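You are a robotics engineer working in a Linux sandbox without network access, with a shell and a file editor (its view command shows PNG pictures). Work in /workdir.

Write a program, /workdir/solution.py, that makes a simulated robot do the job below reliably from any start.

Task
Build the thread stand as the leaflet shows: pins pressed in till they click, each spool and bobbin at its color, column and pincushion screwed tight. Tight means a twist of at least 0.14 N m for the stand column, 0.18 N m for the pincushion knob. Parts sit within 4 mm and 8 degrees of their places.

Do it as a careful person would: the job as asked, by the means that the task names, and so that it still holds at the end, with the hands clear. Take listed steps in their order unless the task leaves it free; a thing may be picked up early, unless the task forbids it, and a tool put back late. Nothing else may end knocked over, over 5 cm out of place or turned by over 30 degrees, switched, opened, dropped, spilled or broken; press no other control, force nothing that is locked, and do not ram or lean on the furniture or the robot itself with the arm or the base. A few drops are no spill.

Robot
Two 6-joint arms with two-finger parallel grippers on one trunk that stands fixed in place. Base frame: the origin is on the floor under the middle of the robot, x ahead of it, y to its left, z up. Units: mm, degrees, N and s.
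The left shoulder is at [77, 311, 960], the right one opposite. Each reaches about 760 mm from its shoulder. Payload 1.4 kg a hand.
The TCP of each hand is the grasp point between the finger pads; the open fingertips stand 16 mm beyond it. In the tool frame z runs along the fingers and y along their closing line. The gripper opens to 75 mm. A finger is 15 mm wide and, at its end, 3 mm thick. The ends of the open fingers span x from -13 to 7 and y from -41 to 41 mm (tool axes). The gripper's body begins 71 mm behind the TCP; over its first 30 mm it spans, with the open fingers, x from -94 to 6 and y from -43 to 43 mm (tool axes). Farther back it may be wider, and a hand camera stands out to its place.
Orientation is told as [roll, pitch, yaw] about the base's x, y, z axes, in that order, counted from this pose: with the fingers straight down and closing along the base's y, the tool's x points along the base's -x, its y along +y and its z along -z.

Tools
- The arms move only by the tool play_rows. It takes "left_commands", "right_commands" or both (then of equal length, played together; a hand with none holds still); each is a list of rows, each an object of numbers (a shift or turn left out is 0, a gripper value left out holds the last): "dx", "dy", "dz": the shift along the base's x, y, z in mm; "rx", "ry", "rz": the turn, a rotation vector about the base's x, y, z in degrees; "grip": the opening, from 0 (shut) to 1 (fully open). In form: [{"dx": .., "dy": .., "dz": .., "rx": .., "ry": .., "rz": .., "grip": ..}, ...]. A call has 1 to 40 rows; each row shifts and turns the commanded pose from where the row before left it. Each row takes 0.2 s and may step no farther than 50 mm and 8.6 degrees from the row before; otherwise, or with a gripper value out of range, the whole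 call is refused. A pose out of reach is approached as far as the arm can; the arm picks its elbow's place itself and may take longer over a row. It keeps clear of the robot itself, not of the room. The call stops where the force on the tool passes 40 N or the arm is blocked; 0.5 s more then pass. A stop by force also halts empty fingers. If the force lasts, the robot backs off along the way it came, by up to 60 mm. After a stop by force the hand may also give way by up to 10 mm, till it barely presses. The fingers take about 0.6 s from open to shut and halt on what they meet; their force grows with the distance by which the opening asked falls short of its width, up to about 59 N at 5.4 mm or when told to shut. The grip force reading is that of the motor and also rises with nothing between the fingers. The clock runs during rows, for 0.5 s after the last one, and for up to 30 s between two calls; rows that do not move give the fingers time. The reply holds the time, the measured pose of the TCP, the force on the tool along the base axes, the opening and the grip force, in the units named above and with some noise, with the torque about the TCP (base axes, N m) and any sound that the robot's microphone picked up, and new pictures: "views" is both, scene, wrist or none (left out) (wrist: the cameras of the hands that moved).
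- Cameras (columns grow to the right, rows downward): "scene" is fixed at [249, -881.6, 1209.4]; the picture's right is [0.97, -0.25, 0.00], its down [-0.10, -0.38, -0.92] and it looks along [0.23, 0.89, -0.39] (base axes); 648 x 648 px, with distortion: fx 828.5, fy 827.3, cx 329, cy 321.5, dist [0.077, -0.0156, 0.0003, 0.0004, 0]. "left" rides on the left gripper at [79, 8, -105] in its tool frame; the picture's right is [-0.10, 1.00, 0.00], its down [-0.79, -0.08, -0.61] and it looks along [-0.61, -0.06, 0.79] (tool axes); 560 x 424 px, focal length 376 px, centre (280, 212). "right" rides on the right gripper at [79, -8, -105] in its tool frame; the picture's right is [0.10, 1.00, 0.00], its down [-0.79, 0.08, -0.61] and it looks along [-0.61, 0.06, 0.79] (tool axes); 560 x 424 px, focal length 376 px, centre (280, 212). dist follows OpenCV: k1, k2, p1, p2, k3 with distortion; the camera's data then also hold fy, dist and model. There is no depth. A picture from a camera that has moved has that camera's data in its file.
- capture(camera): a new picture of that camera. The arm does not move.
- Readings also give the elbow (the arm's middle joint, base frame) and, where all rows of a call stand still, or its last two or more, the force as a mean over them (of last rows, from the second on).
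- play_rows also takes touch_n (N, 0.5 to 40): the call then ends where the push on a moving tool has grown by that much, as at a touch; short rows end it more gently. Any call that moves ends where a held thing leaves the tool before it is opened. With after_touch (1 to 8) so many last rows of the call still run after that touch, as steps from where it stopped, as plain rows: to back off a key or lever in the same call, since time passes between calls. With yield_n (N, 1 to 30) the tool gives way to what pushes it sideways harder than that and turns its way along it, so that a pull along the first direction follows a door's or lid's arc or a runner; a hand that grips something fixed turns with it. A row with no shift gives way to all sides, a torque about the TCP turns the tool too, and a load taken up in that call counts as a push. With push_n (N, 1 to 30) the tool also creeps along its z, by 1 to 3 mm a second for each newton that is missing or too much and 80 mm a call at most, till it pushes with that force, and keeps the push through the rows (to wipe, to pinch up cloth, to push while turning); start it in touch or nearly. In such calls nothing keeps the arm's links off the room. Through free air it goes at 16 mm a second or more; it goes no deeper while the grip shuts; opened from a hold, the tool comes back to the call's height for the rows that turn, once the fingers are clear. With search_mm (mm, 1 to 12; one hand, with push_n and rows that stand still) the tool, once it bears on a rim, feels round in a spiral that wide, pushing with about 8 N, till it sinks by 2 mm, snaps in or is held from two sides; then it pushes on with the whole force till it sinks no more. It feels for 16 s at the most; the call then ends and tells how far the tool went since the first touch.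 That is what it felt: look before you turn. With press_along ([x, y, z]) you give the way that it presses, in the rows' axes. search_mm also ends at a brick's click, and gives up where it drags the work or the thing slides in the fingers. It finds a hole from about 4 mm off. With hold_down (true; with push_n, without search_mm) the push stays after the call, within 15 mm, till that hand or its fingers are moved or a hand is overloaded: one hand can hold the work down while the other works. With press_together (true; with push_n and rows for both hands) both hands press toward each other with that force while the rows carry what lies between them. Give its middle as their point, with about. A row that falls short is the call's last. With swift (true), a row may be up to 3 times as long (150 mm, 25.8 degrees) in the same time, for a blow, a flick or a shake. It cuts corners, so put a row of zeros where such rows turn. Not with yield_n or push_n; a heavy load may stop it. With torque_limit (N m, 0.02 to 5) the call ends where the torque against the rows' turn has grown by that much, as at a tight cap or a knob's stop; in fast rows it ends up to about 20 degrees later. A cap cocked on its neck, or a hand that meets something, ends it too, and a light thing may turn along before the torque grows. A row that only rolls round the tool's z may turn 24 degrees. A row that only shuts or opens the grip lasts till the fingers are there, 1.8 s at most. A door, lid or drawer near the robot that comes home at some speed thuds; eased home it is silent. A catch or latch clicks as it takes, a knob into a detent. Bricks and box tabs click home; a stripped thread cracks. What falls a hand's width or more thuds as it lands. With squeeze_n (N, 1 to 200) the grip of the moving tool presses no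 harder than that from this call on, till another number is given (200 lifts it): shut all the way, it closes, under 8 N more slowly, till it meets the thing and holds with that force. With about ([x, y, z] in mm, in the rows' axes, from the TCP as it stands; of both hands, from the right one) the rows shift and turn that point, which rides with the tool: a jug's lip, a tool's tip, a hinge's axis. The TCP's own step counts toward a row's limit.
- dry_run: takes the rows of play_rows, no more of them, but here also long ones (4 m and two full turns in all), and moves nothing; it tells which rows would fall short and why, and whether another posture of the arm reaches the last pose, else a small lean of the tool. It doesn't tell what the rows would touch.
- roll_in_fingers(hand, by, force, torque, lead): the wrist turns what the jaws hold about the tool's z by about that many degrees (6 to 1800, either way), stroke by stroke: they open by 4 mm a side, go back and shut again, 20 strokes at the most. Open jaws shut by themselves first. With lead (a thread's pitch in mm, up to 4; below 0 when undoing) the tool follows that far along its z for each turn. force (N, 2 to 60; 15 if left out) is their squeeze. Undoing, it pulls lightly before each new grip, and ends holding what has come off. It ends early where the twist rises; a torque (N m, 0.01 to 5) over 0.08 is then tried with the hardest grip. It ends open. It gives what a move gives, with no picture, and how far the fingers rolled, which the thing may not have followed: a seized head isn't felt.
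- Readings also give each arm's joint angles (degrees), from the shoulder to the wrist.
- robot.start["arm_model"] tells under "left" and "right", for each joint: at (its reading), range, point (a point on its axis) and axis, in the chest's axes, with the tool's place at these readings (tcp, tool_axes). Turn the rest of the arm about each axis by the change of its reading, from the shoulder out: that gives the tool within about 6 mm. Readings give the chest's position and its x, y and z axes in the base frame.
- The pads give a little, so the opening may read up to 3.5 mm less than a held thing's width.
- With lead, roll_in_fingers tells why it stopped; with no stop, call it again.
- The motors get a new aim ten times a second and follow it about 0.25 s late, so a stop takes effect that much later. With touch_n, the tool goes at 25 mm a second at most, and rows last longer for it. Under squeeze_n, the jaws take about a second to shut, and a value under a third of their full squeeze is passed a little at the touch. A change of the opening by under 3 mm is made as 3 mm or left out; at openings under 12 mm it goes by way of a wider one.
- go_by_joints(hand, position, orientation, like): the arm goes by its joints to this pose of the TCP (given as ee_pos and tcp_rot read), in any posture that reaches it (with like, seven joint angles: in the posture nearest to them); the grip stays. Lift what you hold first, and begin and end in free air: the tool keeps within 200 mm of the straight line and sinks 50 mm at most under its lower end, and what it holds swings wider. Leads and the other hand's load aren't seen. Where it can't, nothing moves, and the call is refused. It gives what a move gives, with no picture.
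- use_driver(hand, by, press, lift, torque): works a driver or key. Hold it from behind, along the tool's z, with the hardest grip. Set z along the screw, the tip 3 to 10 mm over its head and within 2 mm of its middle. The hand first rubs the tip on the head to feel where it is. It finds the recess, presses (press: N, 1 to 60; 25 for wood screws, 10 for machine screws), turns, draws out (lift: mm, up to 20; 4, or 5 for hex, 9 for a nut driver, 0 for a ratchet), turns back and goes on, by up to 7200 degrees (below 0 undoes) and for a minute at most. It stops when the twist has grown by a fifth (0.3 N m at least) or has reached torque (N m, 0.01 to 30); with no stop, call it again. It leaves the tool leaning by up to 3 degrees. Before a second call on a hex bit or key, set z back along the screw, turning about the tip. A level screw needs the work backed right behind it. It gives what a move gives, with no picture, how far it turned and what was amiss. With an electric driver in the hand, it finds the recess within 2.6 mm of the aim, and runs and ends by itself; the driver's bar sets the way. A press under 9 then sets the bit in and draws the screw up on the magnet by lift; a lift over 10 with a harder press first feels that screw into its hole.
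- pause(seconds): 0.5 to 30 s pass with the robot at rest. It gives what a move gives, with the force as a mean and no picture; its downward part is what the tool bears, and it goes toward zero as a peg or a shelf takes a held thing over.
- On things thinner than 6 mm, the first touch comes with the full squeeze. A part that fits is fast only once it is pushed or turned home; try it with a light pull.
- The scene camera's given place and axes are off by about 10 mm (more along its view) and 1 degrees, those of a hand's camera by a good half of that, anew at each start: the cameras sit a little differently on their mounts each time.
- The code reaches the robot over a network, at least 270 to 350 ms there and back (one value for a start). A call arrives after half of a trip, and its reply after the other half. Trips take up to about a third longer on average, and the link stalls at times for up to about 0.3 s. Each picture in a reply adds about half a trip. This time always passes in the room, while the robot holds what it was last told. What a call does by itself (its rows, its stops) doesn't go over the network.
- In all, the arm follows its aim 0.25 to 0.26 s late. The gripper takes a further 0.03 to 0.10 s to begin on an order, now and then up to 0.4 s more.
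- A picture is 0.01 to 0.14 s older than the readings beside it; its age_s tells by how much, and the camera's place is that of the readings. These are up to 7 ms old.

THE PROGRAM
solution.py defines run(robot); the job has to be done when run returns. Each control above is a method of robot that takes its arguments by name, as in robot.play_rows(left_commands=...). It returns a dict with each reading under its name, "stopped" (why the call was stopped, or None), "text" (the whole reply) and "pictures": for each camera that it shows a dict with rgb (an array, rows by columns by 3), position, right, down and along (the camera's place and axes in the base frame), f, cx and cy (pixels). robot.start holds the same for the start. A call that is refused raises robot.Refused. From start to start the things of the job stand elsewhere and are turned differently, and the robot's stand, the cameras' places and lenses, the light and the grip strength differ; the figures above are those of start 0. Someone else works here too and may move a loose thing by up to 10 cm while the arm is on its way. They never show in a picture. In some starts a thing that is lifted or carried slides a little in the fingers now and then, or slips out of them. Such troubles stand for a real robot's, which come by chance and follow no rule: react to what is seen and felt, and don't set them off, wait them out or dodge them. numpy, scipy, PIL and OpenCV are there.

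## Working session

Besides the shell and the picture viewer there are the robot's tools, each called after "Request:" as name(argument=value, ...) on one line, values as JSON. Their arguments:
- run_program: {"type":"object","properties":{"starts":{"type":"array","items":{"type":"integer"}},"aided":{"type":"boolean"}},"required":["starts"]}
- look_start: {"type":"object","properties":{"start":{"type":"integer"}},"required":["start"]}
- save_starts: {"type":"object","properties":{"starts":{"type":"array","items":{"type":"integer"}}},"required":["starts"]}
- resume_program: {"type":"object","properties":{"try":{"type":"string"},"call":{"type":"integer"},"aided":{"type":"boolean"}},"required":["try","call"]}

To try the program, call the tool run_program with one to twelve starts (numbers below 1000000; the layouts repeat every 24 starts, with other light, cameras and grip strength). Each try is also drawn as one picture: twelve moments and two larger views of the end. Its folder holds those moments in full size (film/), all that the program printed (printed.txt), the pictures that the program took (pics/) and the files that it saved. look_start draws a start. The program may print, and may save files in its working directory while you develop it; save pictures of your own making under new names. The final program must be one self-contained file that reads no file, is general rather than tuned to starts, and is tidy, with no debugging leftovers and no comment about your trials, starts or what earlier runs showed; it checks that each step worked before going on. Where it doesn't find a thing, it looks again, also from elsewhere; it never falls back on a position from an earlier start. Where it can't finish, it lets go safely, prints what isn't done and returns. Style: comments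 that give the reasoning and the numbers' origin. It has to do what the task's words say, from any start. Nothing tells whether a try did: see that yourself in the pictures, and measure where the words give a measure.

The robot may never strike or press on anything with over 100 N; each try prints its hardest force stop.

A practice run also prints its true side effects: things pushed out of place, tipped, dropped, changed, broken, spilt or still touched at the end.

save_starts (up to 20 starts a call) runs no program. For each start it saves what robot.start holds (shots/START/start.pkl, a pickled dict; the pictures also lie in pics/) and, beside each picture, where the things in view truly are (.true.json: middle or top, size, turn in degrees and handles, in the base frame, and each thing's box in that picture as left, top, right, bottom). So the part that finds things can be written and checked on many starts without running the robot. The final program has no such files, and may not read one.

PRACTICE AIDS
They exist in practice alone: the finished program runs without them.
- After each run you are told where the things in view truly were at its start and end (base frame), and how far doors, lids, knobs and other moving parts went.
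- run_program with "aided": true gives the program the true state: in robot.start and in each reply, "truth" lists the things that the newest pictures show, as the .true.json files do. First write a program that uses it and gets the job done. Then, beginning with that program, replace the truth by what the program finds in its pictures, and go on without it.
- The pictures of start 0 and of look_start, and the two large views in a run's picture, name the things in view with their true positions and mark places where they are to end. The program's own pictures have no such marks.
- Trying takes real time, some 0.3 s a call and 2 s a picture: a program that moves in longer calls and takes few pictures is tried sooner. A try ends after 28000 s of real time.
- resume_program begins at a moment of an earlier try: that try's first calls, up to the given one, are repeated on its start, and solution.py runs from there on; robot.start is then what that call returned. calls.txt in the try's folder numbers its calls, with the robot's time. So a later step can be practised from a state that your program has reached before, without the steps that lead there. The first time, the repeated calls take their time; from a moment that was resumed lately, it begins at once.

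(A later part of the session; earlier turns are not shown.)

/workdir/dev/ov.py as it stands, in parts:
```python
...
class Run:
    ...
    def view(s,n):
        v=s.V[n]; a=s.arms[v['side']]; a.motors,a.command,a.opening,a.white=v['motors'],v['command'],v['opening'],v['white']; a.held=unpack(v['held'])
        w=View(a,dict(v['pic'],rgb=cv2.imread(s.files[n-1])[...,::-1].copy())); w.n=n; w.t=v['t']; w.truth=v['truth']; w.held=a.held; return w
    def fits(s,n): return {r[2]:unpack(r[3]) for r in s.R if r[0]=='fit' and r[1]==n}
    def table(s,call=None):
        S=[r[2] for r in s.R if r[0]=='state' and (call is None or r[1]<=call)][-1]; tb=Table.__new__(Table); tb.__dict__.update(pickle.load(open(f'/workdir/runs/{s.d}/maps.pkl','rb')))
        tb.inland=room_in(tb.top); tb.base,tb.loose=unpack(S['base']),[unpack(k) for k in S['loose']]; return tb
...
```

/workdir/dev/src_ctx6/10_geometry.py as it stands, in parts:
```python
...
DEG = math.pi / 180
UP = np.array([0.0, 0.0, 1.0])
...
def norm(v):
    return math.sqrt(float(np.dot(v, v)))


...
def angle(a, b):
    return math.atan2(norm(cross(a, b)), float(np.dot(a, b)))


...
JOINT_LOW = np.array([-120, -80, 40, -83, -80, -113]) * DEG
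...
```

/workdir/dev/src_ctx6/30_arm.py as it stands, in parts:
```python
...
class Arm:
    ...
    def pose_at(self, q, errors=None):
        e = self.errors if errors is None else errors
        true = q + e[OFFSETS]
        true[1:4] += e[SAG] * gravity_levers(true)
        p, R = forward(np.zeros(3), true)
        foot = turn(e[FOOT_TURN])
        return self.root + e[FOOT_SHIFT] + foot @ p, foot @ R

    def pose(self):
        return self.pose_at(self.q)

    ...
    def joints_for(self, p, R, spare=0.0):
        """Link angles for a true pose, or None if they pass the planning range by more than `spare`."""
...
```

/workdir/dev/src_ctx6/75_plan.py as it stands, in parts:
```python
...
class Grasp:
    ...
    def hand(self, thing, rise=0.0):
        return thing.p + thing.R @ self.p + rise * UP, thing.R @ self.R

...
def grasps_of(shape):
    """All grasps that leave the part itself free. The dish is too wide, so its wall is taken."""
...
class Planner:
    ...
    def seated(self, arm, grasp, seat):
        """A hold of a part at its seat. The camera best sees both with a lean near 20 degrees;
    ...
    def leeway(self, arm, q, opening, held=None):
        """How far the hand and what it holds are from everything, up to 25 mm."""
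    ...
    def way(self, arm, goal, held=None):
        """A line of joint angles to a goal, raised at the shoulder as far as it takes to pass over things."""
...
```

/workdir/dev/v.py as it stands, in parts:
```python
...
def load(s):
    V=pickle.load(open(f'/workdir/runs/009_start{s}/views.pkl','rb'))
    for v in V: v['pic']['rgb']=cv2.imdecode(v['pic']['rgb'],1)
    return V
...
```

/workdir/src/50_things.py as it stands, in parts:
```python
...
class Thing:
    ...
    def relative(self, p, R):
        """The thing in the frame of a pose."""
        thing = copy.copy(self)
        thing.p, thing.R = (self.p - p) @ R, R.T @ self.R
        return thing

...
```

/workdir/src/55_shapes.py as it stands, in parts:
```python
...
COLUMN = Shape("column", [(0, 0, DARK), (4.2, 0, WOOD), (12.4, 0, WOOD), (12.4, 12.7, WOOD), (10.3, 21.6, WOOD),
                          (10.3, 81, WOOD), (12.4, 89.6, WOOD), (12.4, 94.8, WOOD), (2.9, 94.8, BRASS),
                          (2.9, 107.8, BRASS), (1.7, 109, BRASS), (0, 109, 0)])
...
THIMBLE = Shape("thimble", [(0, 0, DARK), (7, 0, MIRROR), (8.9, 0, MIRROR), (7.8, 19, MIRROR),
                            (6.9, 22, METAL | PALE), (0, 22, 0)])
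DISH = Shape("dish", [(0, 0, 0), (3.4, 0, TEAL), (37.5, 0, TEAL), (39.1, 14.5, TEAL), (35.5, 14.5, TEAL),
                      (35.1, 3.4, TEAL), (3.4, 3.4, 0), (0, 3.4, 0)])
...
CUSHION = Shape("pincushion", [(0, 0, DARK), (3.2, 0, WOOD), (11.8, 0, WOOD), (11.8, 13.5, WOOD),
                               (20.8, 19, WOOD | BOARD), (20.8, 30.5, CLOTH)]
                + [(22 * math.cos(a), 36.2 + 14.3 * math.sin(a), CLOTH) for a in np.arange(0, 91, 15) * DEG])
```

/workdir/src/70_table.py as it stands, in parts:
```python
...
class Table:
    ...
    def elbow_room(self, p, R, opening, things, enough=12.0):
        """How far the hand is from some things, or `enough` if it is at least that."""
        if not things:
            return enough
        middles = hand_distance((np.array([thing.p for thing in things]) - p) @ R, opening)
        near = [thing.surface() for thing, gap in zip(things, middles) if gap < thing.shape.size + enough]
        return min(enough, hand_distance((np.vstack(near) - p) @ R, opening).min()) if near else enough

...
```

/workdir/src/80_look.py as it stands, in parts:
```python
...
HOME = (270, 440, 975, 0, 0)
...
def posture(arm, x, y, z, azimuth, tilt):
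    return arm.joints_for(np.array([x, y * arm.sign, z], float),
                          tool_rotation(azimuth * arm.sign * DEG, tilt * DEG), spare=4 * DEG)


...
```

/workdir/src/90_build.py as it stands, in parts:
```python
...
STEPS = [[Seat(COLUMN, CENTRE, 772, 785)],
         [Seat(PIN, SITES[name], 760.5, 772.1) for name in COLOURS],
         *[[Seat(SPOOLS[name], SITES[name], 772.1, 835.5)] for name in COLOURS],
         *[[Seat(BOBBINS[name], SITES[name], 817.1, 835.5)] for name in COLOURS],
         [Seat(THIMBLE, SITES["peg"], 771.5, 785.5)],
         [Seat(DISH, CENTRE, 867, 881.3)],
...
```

```bash
cd /workdir; for d in runs/035_*; do echo "== $d"; grep  "route\|Trouble\|depth\|bears\|put \|lowered\|checked\|GAVE\|Error\|STOP\|SLID\|inspect\|height" $d/out.txt | cut -c1-170; done
```

```text
== runs/035_start49
 238 c57 p37 inspect thimble [ 428.5 -299.1  767. ] -> thimble [ 427.2 -298.5  767.4] t1 s0.68 e76 cpu1
 238 c57 p37 route right lean30 d12 az12 c0.7 -> right lean30 d12 az50 c0.3 [486.1  34.4 782.5] t0 SEAT cpu1
Trouble: the right arm finds no free way
Trouble: the right arm finds no free way
Trouble: the right arm finds no free way
 265 c70 p42 put thimble [ 417.1 -401.3  761. ] t0 s0.00 e0
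 271 c72 p44 inspect thimble [ 417.1 -401.3  761. ] -> thimble [ 415.5 -401.2  759.8] t1 s0.77 e81 cpu0
 271 c72 p44 route right lean30 d12 az-16 c0.0 -> right lean30 d12 az50 c0.3 [486.1  34.4 782.5] t0 SEAT cpu1
 303 c87 p49   depth 2.5 bel 782.5 true 785.0 t3
 303 c87 p49   bears thimble 2.5
 322 c101 p51   depth 9.3 bel 776.6 true 776.0 t3
 330 c106 p51   lowered True 13.9 bel 772.0 true 772.0 t4
 335 c109 p52 height thimble s0.64 t2 -0.9
 335 c109 p52 checked thimble -0.9 looks 0
== runs/035_start52
 254 c55 p37 inspect thimble [ 508.1 -411.8  756.6] -> thimble [ 509.  -410.8  758. ] t94 s0.66 e79 cpu1
 254 c55 p37 route right lean96 d12 az-1 c1.6 -> right lean96 d12 az60 c0.2 [ 442.  -564.   758.3] t94 REST cpu4
 292 c73 p42 put thimble [ 440.4 -563.3  758.4] t94 s0.00 e0
 300 c75 p44 inspect thimble [ 440.4 -563.3  758.4] -> thimble [ 441.1 -564.9  758.4] t94 s0.60 e73 cpu0
 300 c75 p44 route right lean54 d12 az61 c0.2 -> right lean54 d12 az-119 c1.8 [ 442.  -564.   762.9] t15 REST cpu1
 337 c90 p49 put thimble [ 444.  -562.3  761. ] t0 s0.00 e0
 345 c92 p51 inspect thimble [ 444.  -562.3  761. ] -> thimble [ 449.7 -554.9  762.4] t1 s0.76 e91 cpu0
 345 c92 p51 route right lean18 d10 az-33 c0.0 -> right lean18 d10 az62 c0.1 [312.8  -1.5 782.5] t0 SEAT cpu1
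 375 c106 p56   depth 2.4 bel 783.0 true 785.0 t3
 375 c106 p56   bears thimble 2.4
 386 c113 p58   depth 8.5 bel 778.0 true 776.0 t3
 394 c118 p58   lowered True 13.4 bel 773.0 true 772.0 t3
 399 c121 p59 height thimble s0.83 t3 -0.6
 399 c121 p59 checked thimble -0.6 looks 0
== runs/035_start56
 237 c53 p37 inspect thimble [ 456.7 -184.1  767.4] -> thimble [ 455.5 -183.1  769.3] t1 s0.75 e88 cpu1
 237 c53 p37 route right lean30 d10 az-7 c0.0 -> right lean30 d10 az40 c0.4 [343.6  62.7 782.5] t0 SEAT cpu1
 252 c59 p40   held d [-1.2 -0.  -1.5] turn [-0.  0.  0.] s0.51 e18 SLID w 15.6
 265 c66 p42   depth -1.1 bel 786.8 true 785.0 t1
 265 c66 p42   bears thimble -1.1
 285 c80 p45   depth 9.4 bel 776.6 true 776.0 t3
 294 c85 p45   lowered True 14.2 bel 771.8 true 772.0 t3
 298 c88 p46 height thimble s0.73 t3 -0.5
 298 c88 p46 checked thimble -0.5 looks 0
== runs/035_start58
 224 c52 p37 inspect thimble [ 523.7 -277.8  757.2] -> thimble [ 520.3 -278.5  758.8] t93 s0.72 e76 cpu1
 224 c52 p37 route right lean66 d12 az-65 c2.6 -> right lean66 d12 az-6 c0.8 [ 433.  -339.   762.9] t15 REST cpu3
 256 c66 p42 put thimble [ 426.6 -339.4  761. ] t0 s0.00 e0
 263 c68 p44 inspect thimble [ 426.6 -339.4  761. ] -> thimble [ 425.9 -338.2  761.1] t1 s0.65 e78 cpu1
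 263 c68 p44 route right lean18 d10 az-6 c0.0 -> right lean18 d10 az52 c0.1 [325.4  45.2 782.5] t0 SEAT cpu1
 296 c84 p49   depth 2.7 bel 783.1 true 785.0 t2
 296 c84 p49   bears thimble 2.7
 313 c95 p51   depth 8.1 bel 777.9 true 777.0 t3
 321 c100 p51   lowered True 13.7 bel 772.4 true 772.0 t3
 326 c103 p52 height thimble s0.66 t3 -0.6
 326 c103 p52 checked thimble -0.6 looks 0
== runs/035_start60
 242 c55 p37 inspect thimble [ 493.5 -172.9  769.2] -> thimble [ 493.9 -173.5  768.9] t1 s0.74 e77 cpu1
 242 c55 p37 route right lean30 d12 az-8 c0.1 -> right lean30 d12 az40 c0.3 [364.7  88.5 782.5] t0 SEAT cpu1
 274 c71 p42   depth 1.1 bel 785.3 true 785.0 t2
 274 c71 p42   bears thimble 1.1
 297 c87 p45   depth 12.6 bel 774.3 true 772.0 t4
 306 c92 p45   lowered True 13.4 bel 773.4 true 772.0 t4
 311 c95 p46 height thimble s0.71 t3 -0.7
 311 c95 p46 checked thimble -0.7 looks 0
== runs/035_start62
 230 c52 p37 inspect thimble [ 562.3 -195.4  761.4] -> thimble [ 559.6 -196.9  761.6] t1 s0.80 e80 cpu1
 230 c52 p37 route right lean-42 d12 az-98 c1.3 -> right lean-42 d12 az-100 c0.1 [ 421. -402.  761.] t0 REST cpu3
 271 c73 p42 put thimble [ 421.1 -402.7  761. ] t0 s0.00 e0
 278 c75 p44 inspect thimble [ 421.1 -402.7  761. ] -> thimble [ 426.3 -403.8  761.9] t0 s0.65 e72 cpu0
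 278 c75 p44 route right lean36 d12 az-16 c0.0 -> right lean36 d12 az53 c0.6 [410.2 171.2 782.5] t0 SEAT cpu1
 310 c91 p49   depth 2.3 bel 782.8 true 785.0 t1
 310 c91 p49   bears thimble 2.3
 331 c106 p52   depth 10.4 bel 775.3 true 775.0 t2
 340 c111 p52   lowered True 13.4 bel 772.2 true 772.0 t2
 345 c114 p53 height thimble s0.70 t1 -1.1
 345 c114 p53 checked thimble -1.1 looks 0
== runs/035_start63
 257 c55 p37 inspect thimble [ 558.9 -414.1  769.3] -> thimble [ 559.  -415.   769.3] t0 s0.76 e64 cpu1
 257 c55 p37 route right lean18 d12 az-13 c2.5 -> right lean18 d12 az40 c0.1 [412.7  -5.1 782.5] t0 SEAT cpu1
Trouble: the thimble does not show between the fingers
 297 c75 p43   depth 2.9 bel 782.8 true 785.0 t2
 297 c75 p43   bears thimble 2.9
 308 c82 p45   depth 9.0 bel 777.4 true 776.0 t2
 315 c86 p45   lowered True 13.9 bel 772.5 true 772.0 t2
 320 c89 p46 height thimble s0.75 t3 -0.4
 320 c89 p46 checked thimble -0.4 looks 0
== runs/035_start81
 262 c58 p37 inspect thimble [ 335.8 -191.2  757.1] -> thimble [ 336.1 -191.7  757.5] t94 s0.67 e69 cpu0
 262 c58 p37 route right lean-96 d12 az4 c0.0 -> right lean-96 d12 az-60 c0.1 [ 403.  -150.   758.3] t94 REST cpu13
 302 c71 p42 put thimble [ 398.7 -150.9  757.2] t94 s0.00 e0
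 310 c73 p44 inspect thimble [ 398.7 -150.9  757.2] -> thimble [ 398.9 -151.5  757.9] t93 s0.70 e71 cpu0
 310 c73 p44 route right lean66 d12 az121 c0.5 -> right lean66 d12 az-1 c0.8 [ 439.  -309.   770.9] t15 REST cpu2
 364 c100 p49 put thimble [ 466.3 -308.1  769. ] t0 s0.00 e0
 371 c102 p51 inspect thimble [ 466.3 -308.1  769. ] -> None cpu1
 394 c108 p57 inspect thimble [ 478.8 -286.4  770.6] -> thimble [ 484.9 -292.   766.5] t94 s0.71 e71 cpu1
 394 c108 p57 ! route there is no way to bring the thimble to its place
Trouble: there is no way to bring the thimble to its place
 400 c110 p59 inspect thimble [ 484.9 -292.   766.5] -> thimble [ 484.4 -291.5  765.9] t94 s0.72 e66 cpu0
 400 c110 p59 ! route there is no way to bring the thimble to its place
Trouble: there is no way to bring the thimble to its place
 406 c112 p61 inspect thimble [ 484.4 -291.5  765.9] -> thimble [ 485.7 -291.2  765.6] t93 s0.61 e63 cpu0
 406 c112 p61 ! route there is no way to bring the thimble to its place
Trouble: there is no way to bring the thimble to its place
 412 c114 p63 inspect thimble [ 485.7 -291.2  765.6] -> thimble [ 484.6 -291.6  765.5] t93 s0.59 e64 cpu0
 412 c114 p63 ! route there is no way to bring the thimble to its place
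Trouble: there is no way to bring the thimble to its place
 418 c116 p65 inspect thimble [ 484.6 -291.6  765.5] -> thimble [ 485.6 -291.3  765.6] t93 s0.64 e66 cpu0
 418 c116 p65 ! route there is no way to bring the thimble to its place
Trouble: there is no way to bring the thimble to its place
 418 c116 p65 GAVE UP thimble
```

```bash
cd /workdir && awk '$1>=310 && $1<=372' runs/035_start81/out.txt | cut -c1-170; echo; awk '$1>=238 && $1<=266 || /Trouble/' runs/035_start49/out.txt | cut -c1-170; echo; awk '$1>=257 && $1<=290 || /Trouble/' runs/035_start63/out.txt | cut -c1-170; cd dev; python ov.py 035_start81 'range(44,52)' 4 400 60
```

```text
 310 c73 p44 inspect thimble [ 398.7 -150.9  757.2] -> thimble [ 398.9 -151.5  757.9] t93 s0.70 e71 cpu0
 310 c73 p44 route right lean66 d12 az121 c0.5 -> right lean66 d12 az-1 c0.8 [ 439.  -309.   770.9] t15 REST cpu2
 318 c75 p45   refit 1 d [ 2.2  2.  -0.5] s0.51 e33
 318 c75 p45   refit 3 d [-1.2 -0.3 -0.6] s0.72 e117
 320 c76 p46   refit 1 d [ 0.6 -0.2 -0.2] s0.65 e48
 320 c76 p46   refit 4 d [ 0.5 -0.2 -1.1] s0.74 e176
 330 c83 p46   settle 4.7 in 6
 332 c84 p46   close 15.8 32.3
 334 c85 p47   held d [-0.1  0.  -0. ] turn [-0. -0.  0.] s0.53 e25  w 15.8
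 340 c86 p48   held d [-0.2 -0.  -0.1] turn [ 0.  0. -0.] s0.46 e21  w 15.8
 359 c97 p48   sink 33.9: [ 3.   0.8 -6.9] in 10 F [1.9 0.5 8. ]
 364 c100 p49 put thimble [ 466.3 -308.1  769. ] t0 s0.00 e0
 364 c100 p49 ===== thimble
 371 c102 p51 inspect thimble [ 466.3 -308.1  769. ] -> None cpu1

 238 c57 p37 inspect thimble [ 428.5 -299.1  767. ] -> thimble [ 427.2 -298.5  767.4] t1 s0.68 e76 cpu1
 238 c57 p37 route right lean30 d12 az12 c0.7 -> right lean30 d12 az50 c0.3 [486.1  34.4 782.5] t0 SEAT cpu1
 244 c59 p38   refit 1 d [ 0.   0.3 -0.1] s0.66 e45
 244 c59 p38   refit 3 d [ 0.7  0.5 -0.5] s0.69 e124
 246 c60 p39   refit 1 d [-1.9 -0.2  0.8] s0.61 e46
 246 c60 p39   refit 4 d [-0.1  0.4  0.1] s0.67 e170
 248 c61 p39   settle 1.6 in 0
 250 c62 p39   close 16.0 33.0
 252 c63 p40   held d [-0.2  0.  -0.1] turn [ 0. -0. -0.] s0.73 e28  w 16.0
 252 c63 p40 ! insert the right arm finds no free way
 252 c63 p40 ! advance the right arm finds no free way
Trouble: the right arm finds no free way
 252 c63 p40 ===== thimble
 252 c63 p40 ! insert the right arm finds no free way
 252 c63 p40 ! advance the right arm finds no free way
Trouble: the right arm finds no free way
 252 c63 p40 ===== thimble
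 252 c63 p40 ! insert the right arm finds no free way
 252 c63 p40 ! advance the right arm finds no free way
Trouble: the right arm finds no free way
 252 c63 p40 ===== thimble
 255 c64 p41   held d [-0.2  0.  -0.1] turn [-0. -0.  0.] s0.69 e27  w 16.0
 260 c67 p41   sink 6.8: [-4.   1.3 -6.4] in 2 F [ 1.3 -0.6  1.3]
 265 c70 p42 put thimble [ 417.1 -401.3  761. ] t0 s0.00 e0

 257 c55 p37 inspect thimble [ 558.9 -414.1  769.3] -> thimble [ 559.  -415.   769.3] t0 s0.76 e64 cpu1
 257 c55 p37 route right lean18 d12 az-13 c2.5 -> right lean18 d12 az40 c0.1 [412.7  -5.1 782.5] t0 SEAT cpu1
 263 c57 p38   refit 1 d [ 1.   0.4 -0.9] s0.55 e17
 263 c57 p38   refit 3 d [ 0.6  0.5 -0.5] s0.72 e83
 265 c58 p39   refit 1 d [ 0.4 -0.6 -1.4] s0.71 e26
 265 c58 p39   refit 4 d [-0.1 -0.5 -0.9] s0.73 e112
 272 c63 p39   settle 1.6 in 4
 274 c64 p39   close 16.2 33.9
 276 c65 p40 ! sight_held the thimble does not show between the fingers
 276 c65 p40 ! advance the thimble does not show between the fingers
Trouble: the thimble does not show between the fingers
 279 c66 p41 ===== thimble
 284 c67 p42   base [461.6 -33.6 761.7] d [-1.1 -0.5  0.2] yaw+0.1 s0.84 e141
 284 c67 p42   held d [-0.4  0.  -0.3] turn [ 0. -0. -0.] s0.76 e22  w 16.2
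 284 c67 p42   base [461.6 -33.6 761.7] d [ 0.  -0.   0.2] yaw+0.0 s0.84 e142
 288 c69 p42   settle 1.0 in 1
```

View /workdir/dev/m.png

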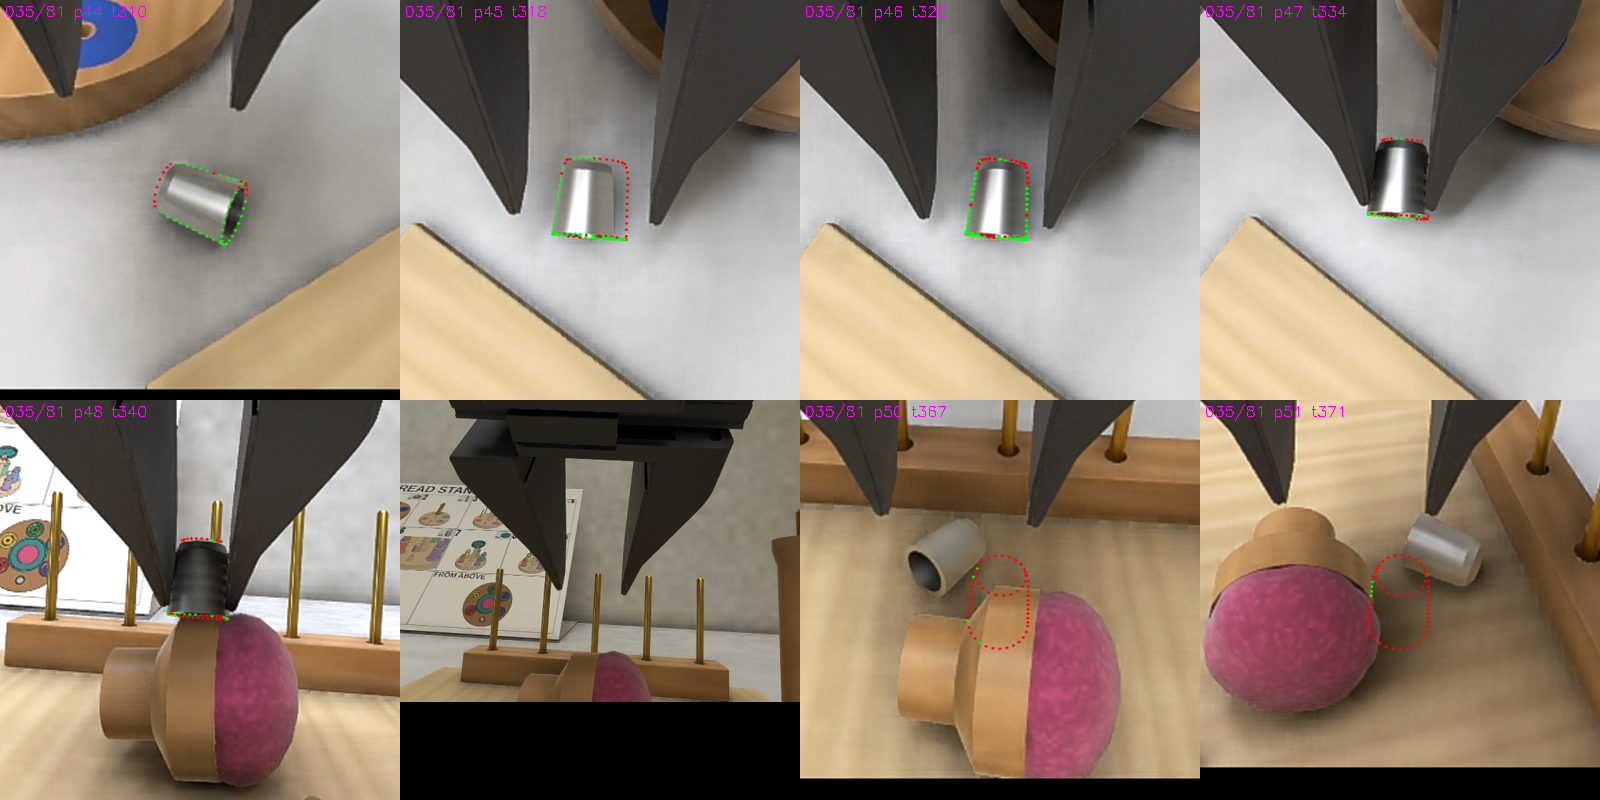

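```bash
cd /workdir/dev && grep survey ../runs/035_start81/out.txt; python - <<'E'
from ov import *
np.set_printoptions(precision=1,suppress=True,linewidth=200)
r=Run('035_start81')
for c in (40,72,101):
    tb=r.table(c); print(c,[(t.shape.name,t.p,round(angle(t.axis,UP)/DEG),round(t.support,2)) for t in tb.loose if t.shape in (CUSHION,COLUMN,DISH)])
last=None
for n in sorted(r.V):
    L=[(x['centre'],x['tilt']) for x in r.V[n]['truth'] if 'pincushion' in x['name']]
    if L and L!=last: print(n,r.V[n]['t'],L); last=L
E
python -c "
import json,glob
for f in glob.glob('/workdir/shots/9/pics/*true.json'):
    for x in json.load(open(f)) if isinstance(json.load(open(f)),list) else json.load(open(f)).get('things',[]):
        if 'cushion' in x['name']: print(f[-22:],x)
"; python ov.py 035_start81 '[9,10,11,12,13,14,29,30,31,36,37,43]' 4 400
```

```text
 162 c37 p31 survey cpu61 base [577.5 -53.6 761.5] front 286.0 red bobbin [385 226] t32 s0.68; green bobbin [397 331] t90 s0.70; thimble [ 335 -191] t89 s0.80
40 [('dish', array([ 353.1, -429.9,  765.2]), 11, np.float64(0.91)), ('column', array([ 443.9, -403.2,  813.8]), 0, np.float64(0.84)), ('pincushion', array([ 433.1, -230.2,  782.6]), 1, np.float64(0.77))]
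72 [('dish', array([ 353.1, -429.9,  765.2]), 11, np.float64(0.91)), ('column', array([ 443.9, -403.2,  813.8]), 0, np.float64(0.84)), ('pincushion', array([ 433.1, -230.2,  782.6]), 1, np.float64(0.77))]
101 [('dish', array([ 353.1, -429.9,  765.2]), 11, np.float64(0.91)), ('column', array([ 443.9, -403.2,  813.8]), 0, np.float64(0.84)), ('pincushion', array([ 433.1, -230.2,  782.6]), 1, np.float64(0.77))]
```

View /workdir/dev/m.png

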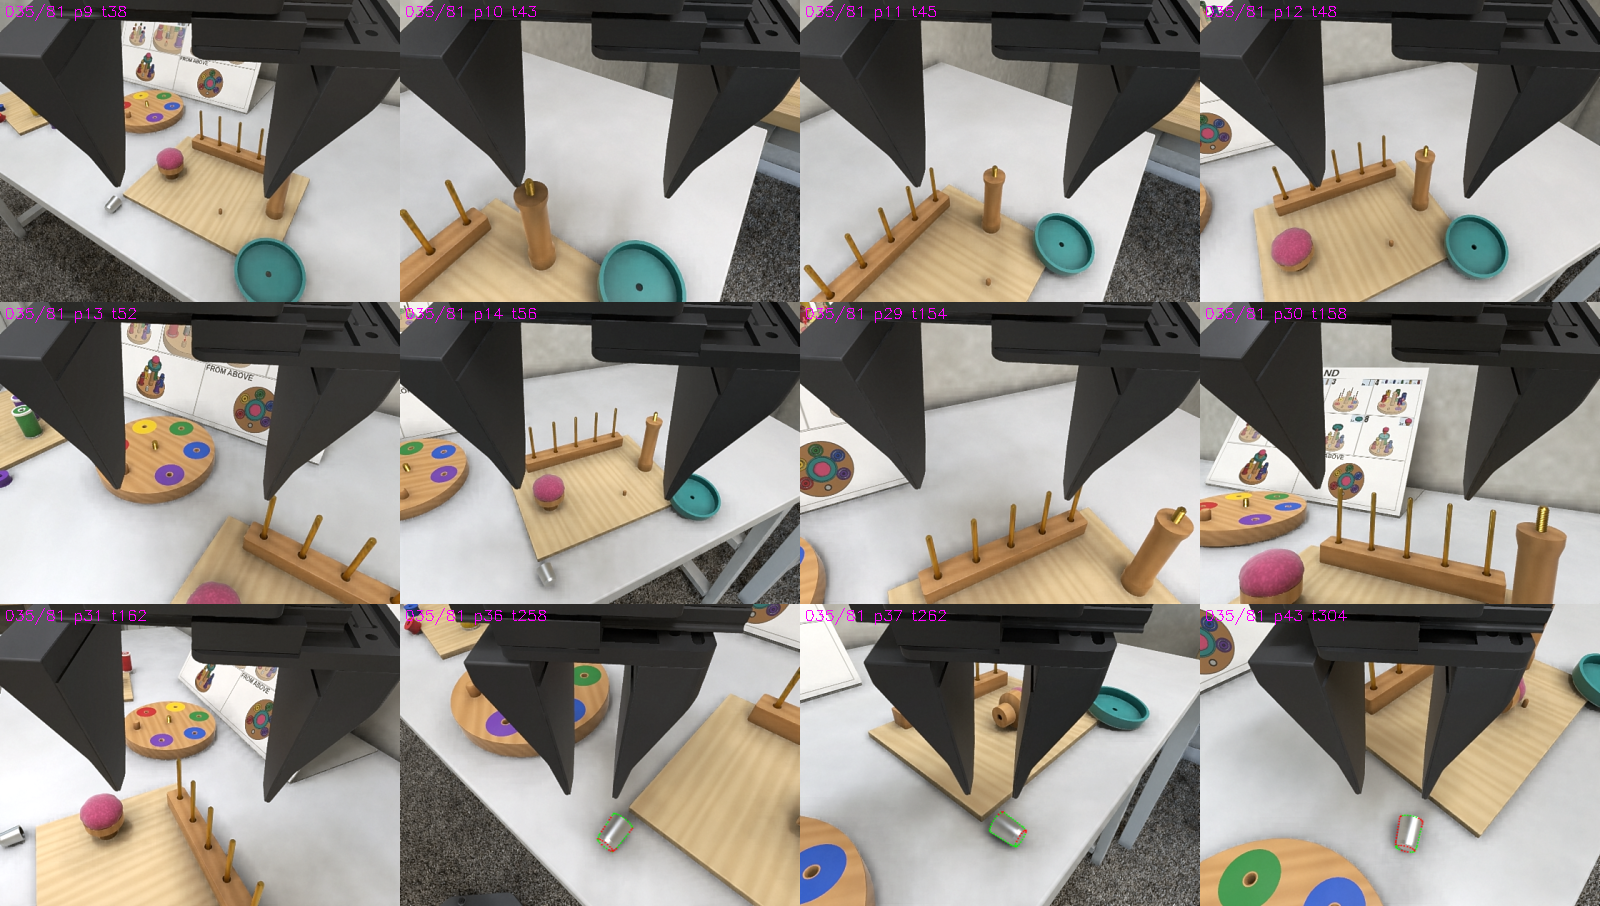

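```bash
cd /workdir/dev && awk '$1>=162 && $1<=262' ../runs/035_start81/out.txt | cut -c1-170; sed -n 37,60p ../runs/035_start81/calls.txt | cut -c1-200; python ov.py 035_start81 '[32,33,34,35]' 4 400; ls ../runs/035_start81/film
```

```text
 162 c37 p31 survey cpu61 base [577.5 -53.6 761.5] front 286.0 red bobbin [385 226] t32 s0.68; green bobbin [397 331] t90 s0.70; thimble [ 335 -191] t89 s0.80
 162 c37 p31 ===== thimble
 201 c39 p32   base [577.3 -53.6 761.9] d [-0.3 -0.   0.4] yaw-0.1 s0.85 e221
 215 c42 p33   base [576.7 -53.6 761.2] d [-0.6 -0.  -0.3] yaw+0.2 s0.89 e154
 224 c48 p33   settle 0.5 in 5
 225 c49 p33   close 6.5 57.6
 237 c53 p34 slid base right lean36 d12 az25 c0.5 [-186.3   32.6    0. ]
 248 c55 p35   base [400.2 -26.7 762. ] d [ 2.8 -0.1  0.5] yaw-31.3 s0.91 e196
 262 c58 p37 inspect thimble [ 335.8 -191.2  757.1] -> thimble [ 336.1 -191.7  757.5] t94 s0.67 e69 cpu0
 262 c58 p37 route right lean-96 d12 az4 c0.0 -> right lean-96 d12 az-60 c0.1 [ 403.  -150.   758.3] t94 REST cpu13
37 161.9 s play_rows
38 195.2 s play_rows
39 200.9 s play_rows
40 203.1 s play_rows
41 208.8 s play_rows
42 214.9 s play_rows
43 217.6 s play_rows
44 218.9 s play_rows
45 220.2 s play_rows
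46 221.5 s play_rows
47 222.8 s play_rows
48 224.0 s play_rows
49 225.3 s play_rows
50 231.6 s play_rows
51 232.9 s play_rows
52 234.2 s play_rows
53 236.6 s play_rows
54 242.2 s play_rows
55 247.6 s play_rows
56 253.9 s play_rows
57 257.6 s play_rows
58 262.5 s play_rows
59 277.1 s play_rows
60 280.8 s play_rows
00_0s.png
01_17s.png
02_35s.png
03_56s.png
04_82s.png
05_108s.png
06_154s.png
07_220s.png
08_263s.png
09_310s.png
10_367s.png
11_418s.png
```

View /workdir/runs/035_start81/film.png

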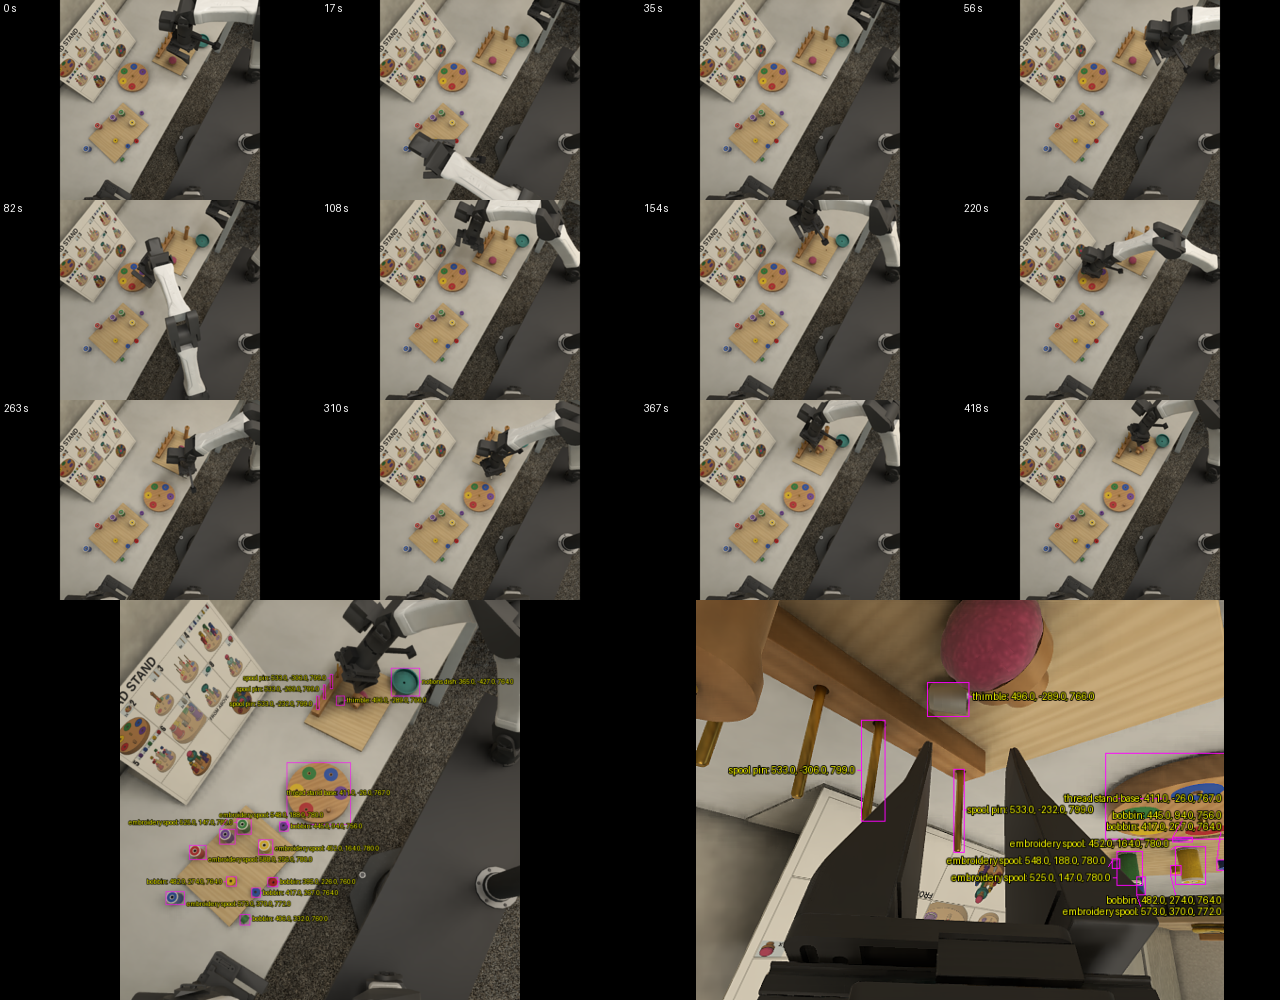

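View /workdir/dev/m.png

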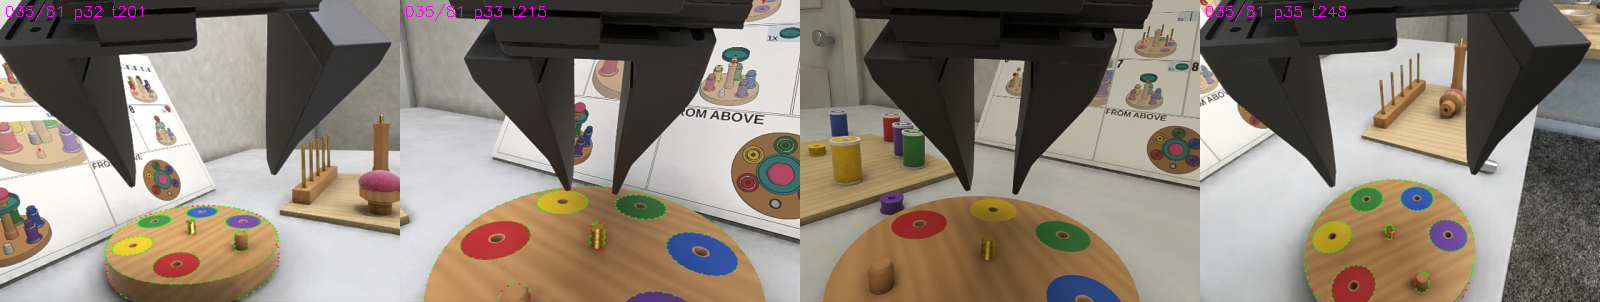

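```bash
cd /workdir/dev && python - <<'E'
from ov import *
np.set_printoptions(precision=1,suppress=True,linewidth=200)
r=Run('035_start81'); tb=r.table(40); cu=[t for t in tb.loose if t.shape is CUSHION]
S=[x for x in r.R if x[0]=='send' and 49<=x[1]<=56]
for x in S:
    a=r.arms[x[3]]; a.command,a.motors=x[4],x[5]; p,R=a.pose(); print(x[1],'%.0f'%x[2],x[3],x[-1],p,'room %.0f'%tb.elbow_room(p,R,22,cu,300),np.array(x[7]))
a=r.arms['right']; x=[x for x in S if x[1]==53][0]; a.command,a.motors,a.opening=x[4],x[5],22
tb.base.p[:2]=400,-27
P=Planner(list(r.arms.values()),tb)
for q in P.way(a,posture(a,*HOME))[::3]:
    p,R=a.pose_at(q); print(p,'%.0f'%tb.elbow_room(p,R,22,cu,300))
E
grep -c . ../runs/035_start81/printed.txt; cat ../runs/035_start81/printed.txt | head
```

```text
50 232 right follow [391.  -29.7 788.6] room 140 [4.4 0.4 0.1]
51 233 right relax [390.9 -30.2 788.2] room 140 [ 2.2  1.6 -0.2]
53 237 right follow [391.  -30.9 832. ] room 156 [-0.2 -0.5 -3.2]
54 242 right follow [ 269.1 -439.7  976.3] room 255 [ 0.9  1.3 -1.3]
55 248 left follow [363.   13.4 912.3] room 209 [-3.6  3.7 -1.7]
56 254 left follow [270.1 440.1 976.1] room 300 [3.1 0.4 1.3]
[391.  -30.9 832. ] 156
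[395.1 -39.8 833.7] 148
[405.2 -64.7 838.6] 126
[ 416.6 -103.2  846.6] 92
[ 424.6 -152.2  857.7] 59
[ 424.8 -207.5  871.5] 49
[ 415.1 -263.9  887.6] 65
[ 395.6 -316.3  905.2] 103
[ 368.7 -360.7  923.1] 145
[ 338.6 -394.6  940.2] 184
[ 309.9 -417.9  955.2] 215
[ 286.8 -432.   966.7] 238
[ 272.9 -438.8  973.6] 251
0
```

```bash
cd /workdir/dev && cat > t12.py <<'E'
from ov import *
np.set_printoptions(precision=1,suppress=True,linewidth=200)
r=Run('035_start49'); tb=r.table(63); w=r.view(40); a=w.arm; held=r.fits(40)['held'].relative(*w.tool)
print([(t.shape.name,t.p) for t in tb.loose if t.p[1]<0], tb.base.p, tb.easel)
P=Planner(list(r.arms.values()),tb)
g=[g for g in grasps_of(THIMBLE) if abs(g.lean/DEG-30)<1 and g.pad[2]==12][0]; h=P.seated(a,g,STEPS[12][0]); goal=a.joints_for(*g.hand(h.thing,h.rise))
start=a.q; print(start/DEG,goal/DEG)
ends=[(a.pose_at(q)[0],P.leeway(a,q,a.opening,held)) for q in(start,goal)]; print(ends)
for lifts in [(0,0),(12,12),(30,12),(30,30)]:
    corners=np.array([start,start,goal,goal]); corners[1:3,1]=np.maximum(corners[1:3,1]-np.array(lifts)*DEG,JOINT_LOW[1])
    s=np.linspace(0,1,30)[:,None]; curve=np.hstack([(1-s)**3,3*s*(1-s)**2,3*s*s*(1-s),s**3])@corners
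    print(lifts)
    for q in curve[1:12]:
        here=a.pose_at(q)[0]; need=min([22]+[room-2+0.2*norm(here-p) for p,room in ends]); print('  ',here,'%.0f need %.0f'%(P.leeway(a,q,a.opening,held),need))
E
python t12.py
```

```text
[('dish', array([ 385.6, -138.1,  765.3])), ('column', array([ 470.3, -303.4,  813.5])), ('pincushion', array([ 422.5, -244.8,  782.1])), ('pin', array([ 525. , -124.9,  798.1])), ('pin', array([ 540.7, -235.9,  797.5])), ('pin', array([ 535.4, -199.7,  798.6])), ('pin', array([ 529.9, -162.2,  797.7])), ('pin', array([ 546.3, -272.8,  797.9]))] [428.9  30.6 761.5] 617.0
[ -1.7  17.4 132.1   2.    7.5  -7.8] [36.4 47.4 73.7 32.3  8.3 -6.9]
[(array([ 420. , -300.4,  805.5]), np.float64(16.870399693410857)), (array([480.6,  27.8, 832.4]), 25)]
(0, 0)
   [ 420.8 -299.6  805.7] 16 need 15
   [ 422.9 -297.2  806.1] 14 need 16
   [ 426.3 -293.2  806.8] 9 need 17
   [ 430.8 -287.8  807.7] 4 need 18
   [ 436.2 -280.8  808.8] -1 need 20
   [ 442.4 -272.5  810. ] 1 need 22
   [ 448.9 -262.7  811.4] 4 need 22
   [ 455.8 -251.5  812.9] 9 need 22
   [ 462.7 -239.   814.5] 19 need 22
   [ 469.5 -225.3  816. ] 25 need 22
   [ 475.9 -210.5  817.6] 25 need 22
(12, 12)
   [ 424.  -299.6  812.9] 14 need 17
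   [ 429.  -297.2  820.2] 9 need 18
   [ 434.8 -293.2  827.4] 4 need 20
   [ 441.4 -287.6  834.6] -0 need 22
   [ 448.6 -280.4  841.7] 2 need 22
   [ 456.1 -271.6  848.6] 7 need 22
   [ 463.7 -261.4  855.4] 14 need 22
   [ 471.4 -249.7  862. ] 25 need 22
   [ 478.9 -236.7  868.2] 25 need 22
   [ 485.9 -222.4  874.1] 25 need 22
   [ 492.4 -207.   879.5] 25 need 22
(30, 12)
   [ 428.4 -299.7  823.5] 10 need 19
   [ 436.4 -297.3  840.3] 3 need 22
   [ 444.3 -293.1  855.9] -1 need 22
   [ 452.  -287.3  870.4] -1 need 22
   [ 459.6 -279.9  883.8] 10 need 22
   [ 467.1 -270.9  896.1] 24 need 22
   [ 474.3 -260.4  907.2] 25 need 22
   [ 481.2 -248.5  917. ] 25 need 22
   [ 487.8 -235.3  925.6] 25 need 22
   [ 493.9 -220.8  932.9] 25 need 22
   [ 499.5 -205.2  938.8] 25 need 22
(30, 30)
   [ 428.5 -299.7  823.9] 10 need 19
   [ 436.9 -297.3  841.8] 3 need 22
   [ 445.2 -293.1  859.3] -2 need 22
   [ 453.4 -287.3  876.3] 2 need 22
   [ 461.3 -279.8  892.8] 15 need 22
   [ 469.  -270.7  908.7] 25 need 22
   [ 476.2 -260.2  923.9] 25 need 22
   [ 483.  -248.2  938.3] 25 need 22
   [ 489.2 -234.9  951.8] 25 need 22
   [ 494.8 -220.5  964.2] 25 need 22
   [ 499.8 -205.   975.3] 25 need 22
```

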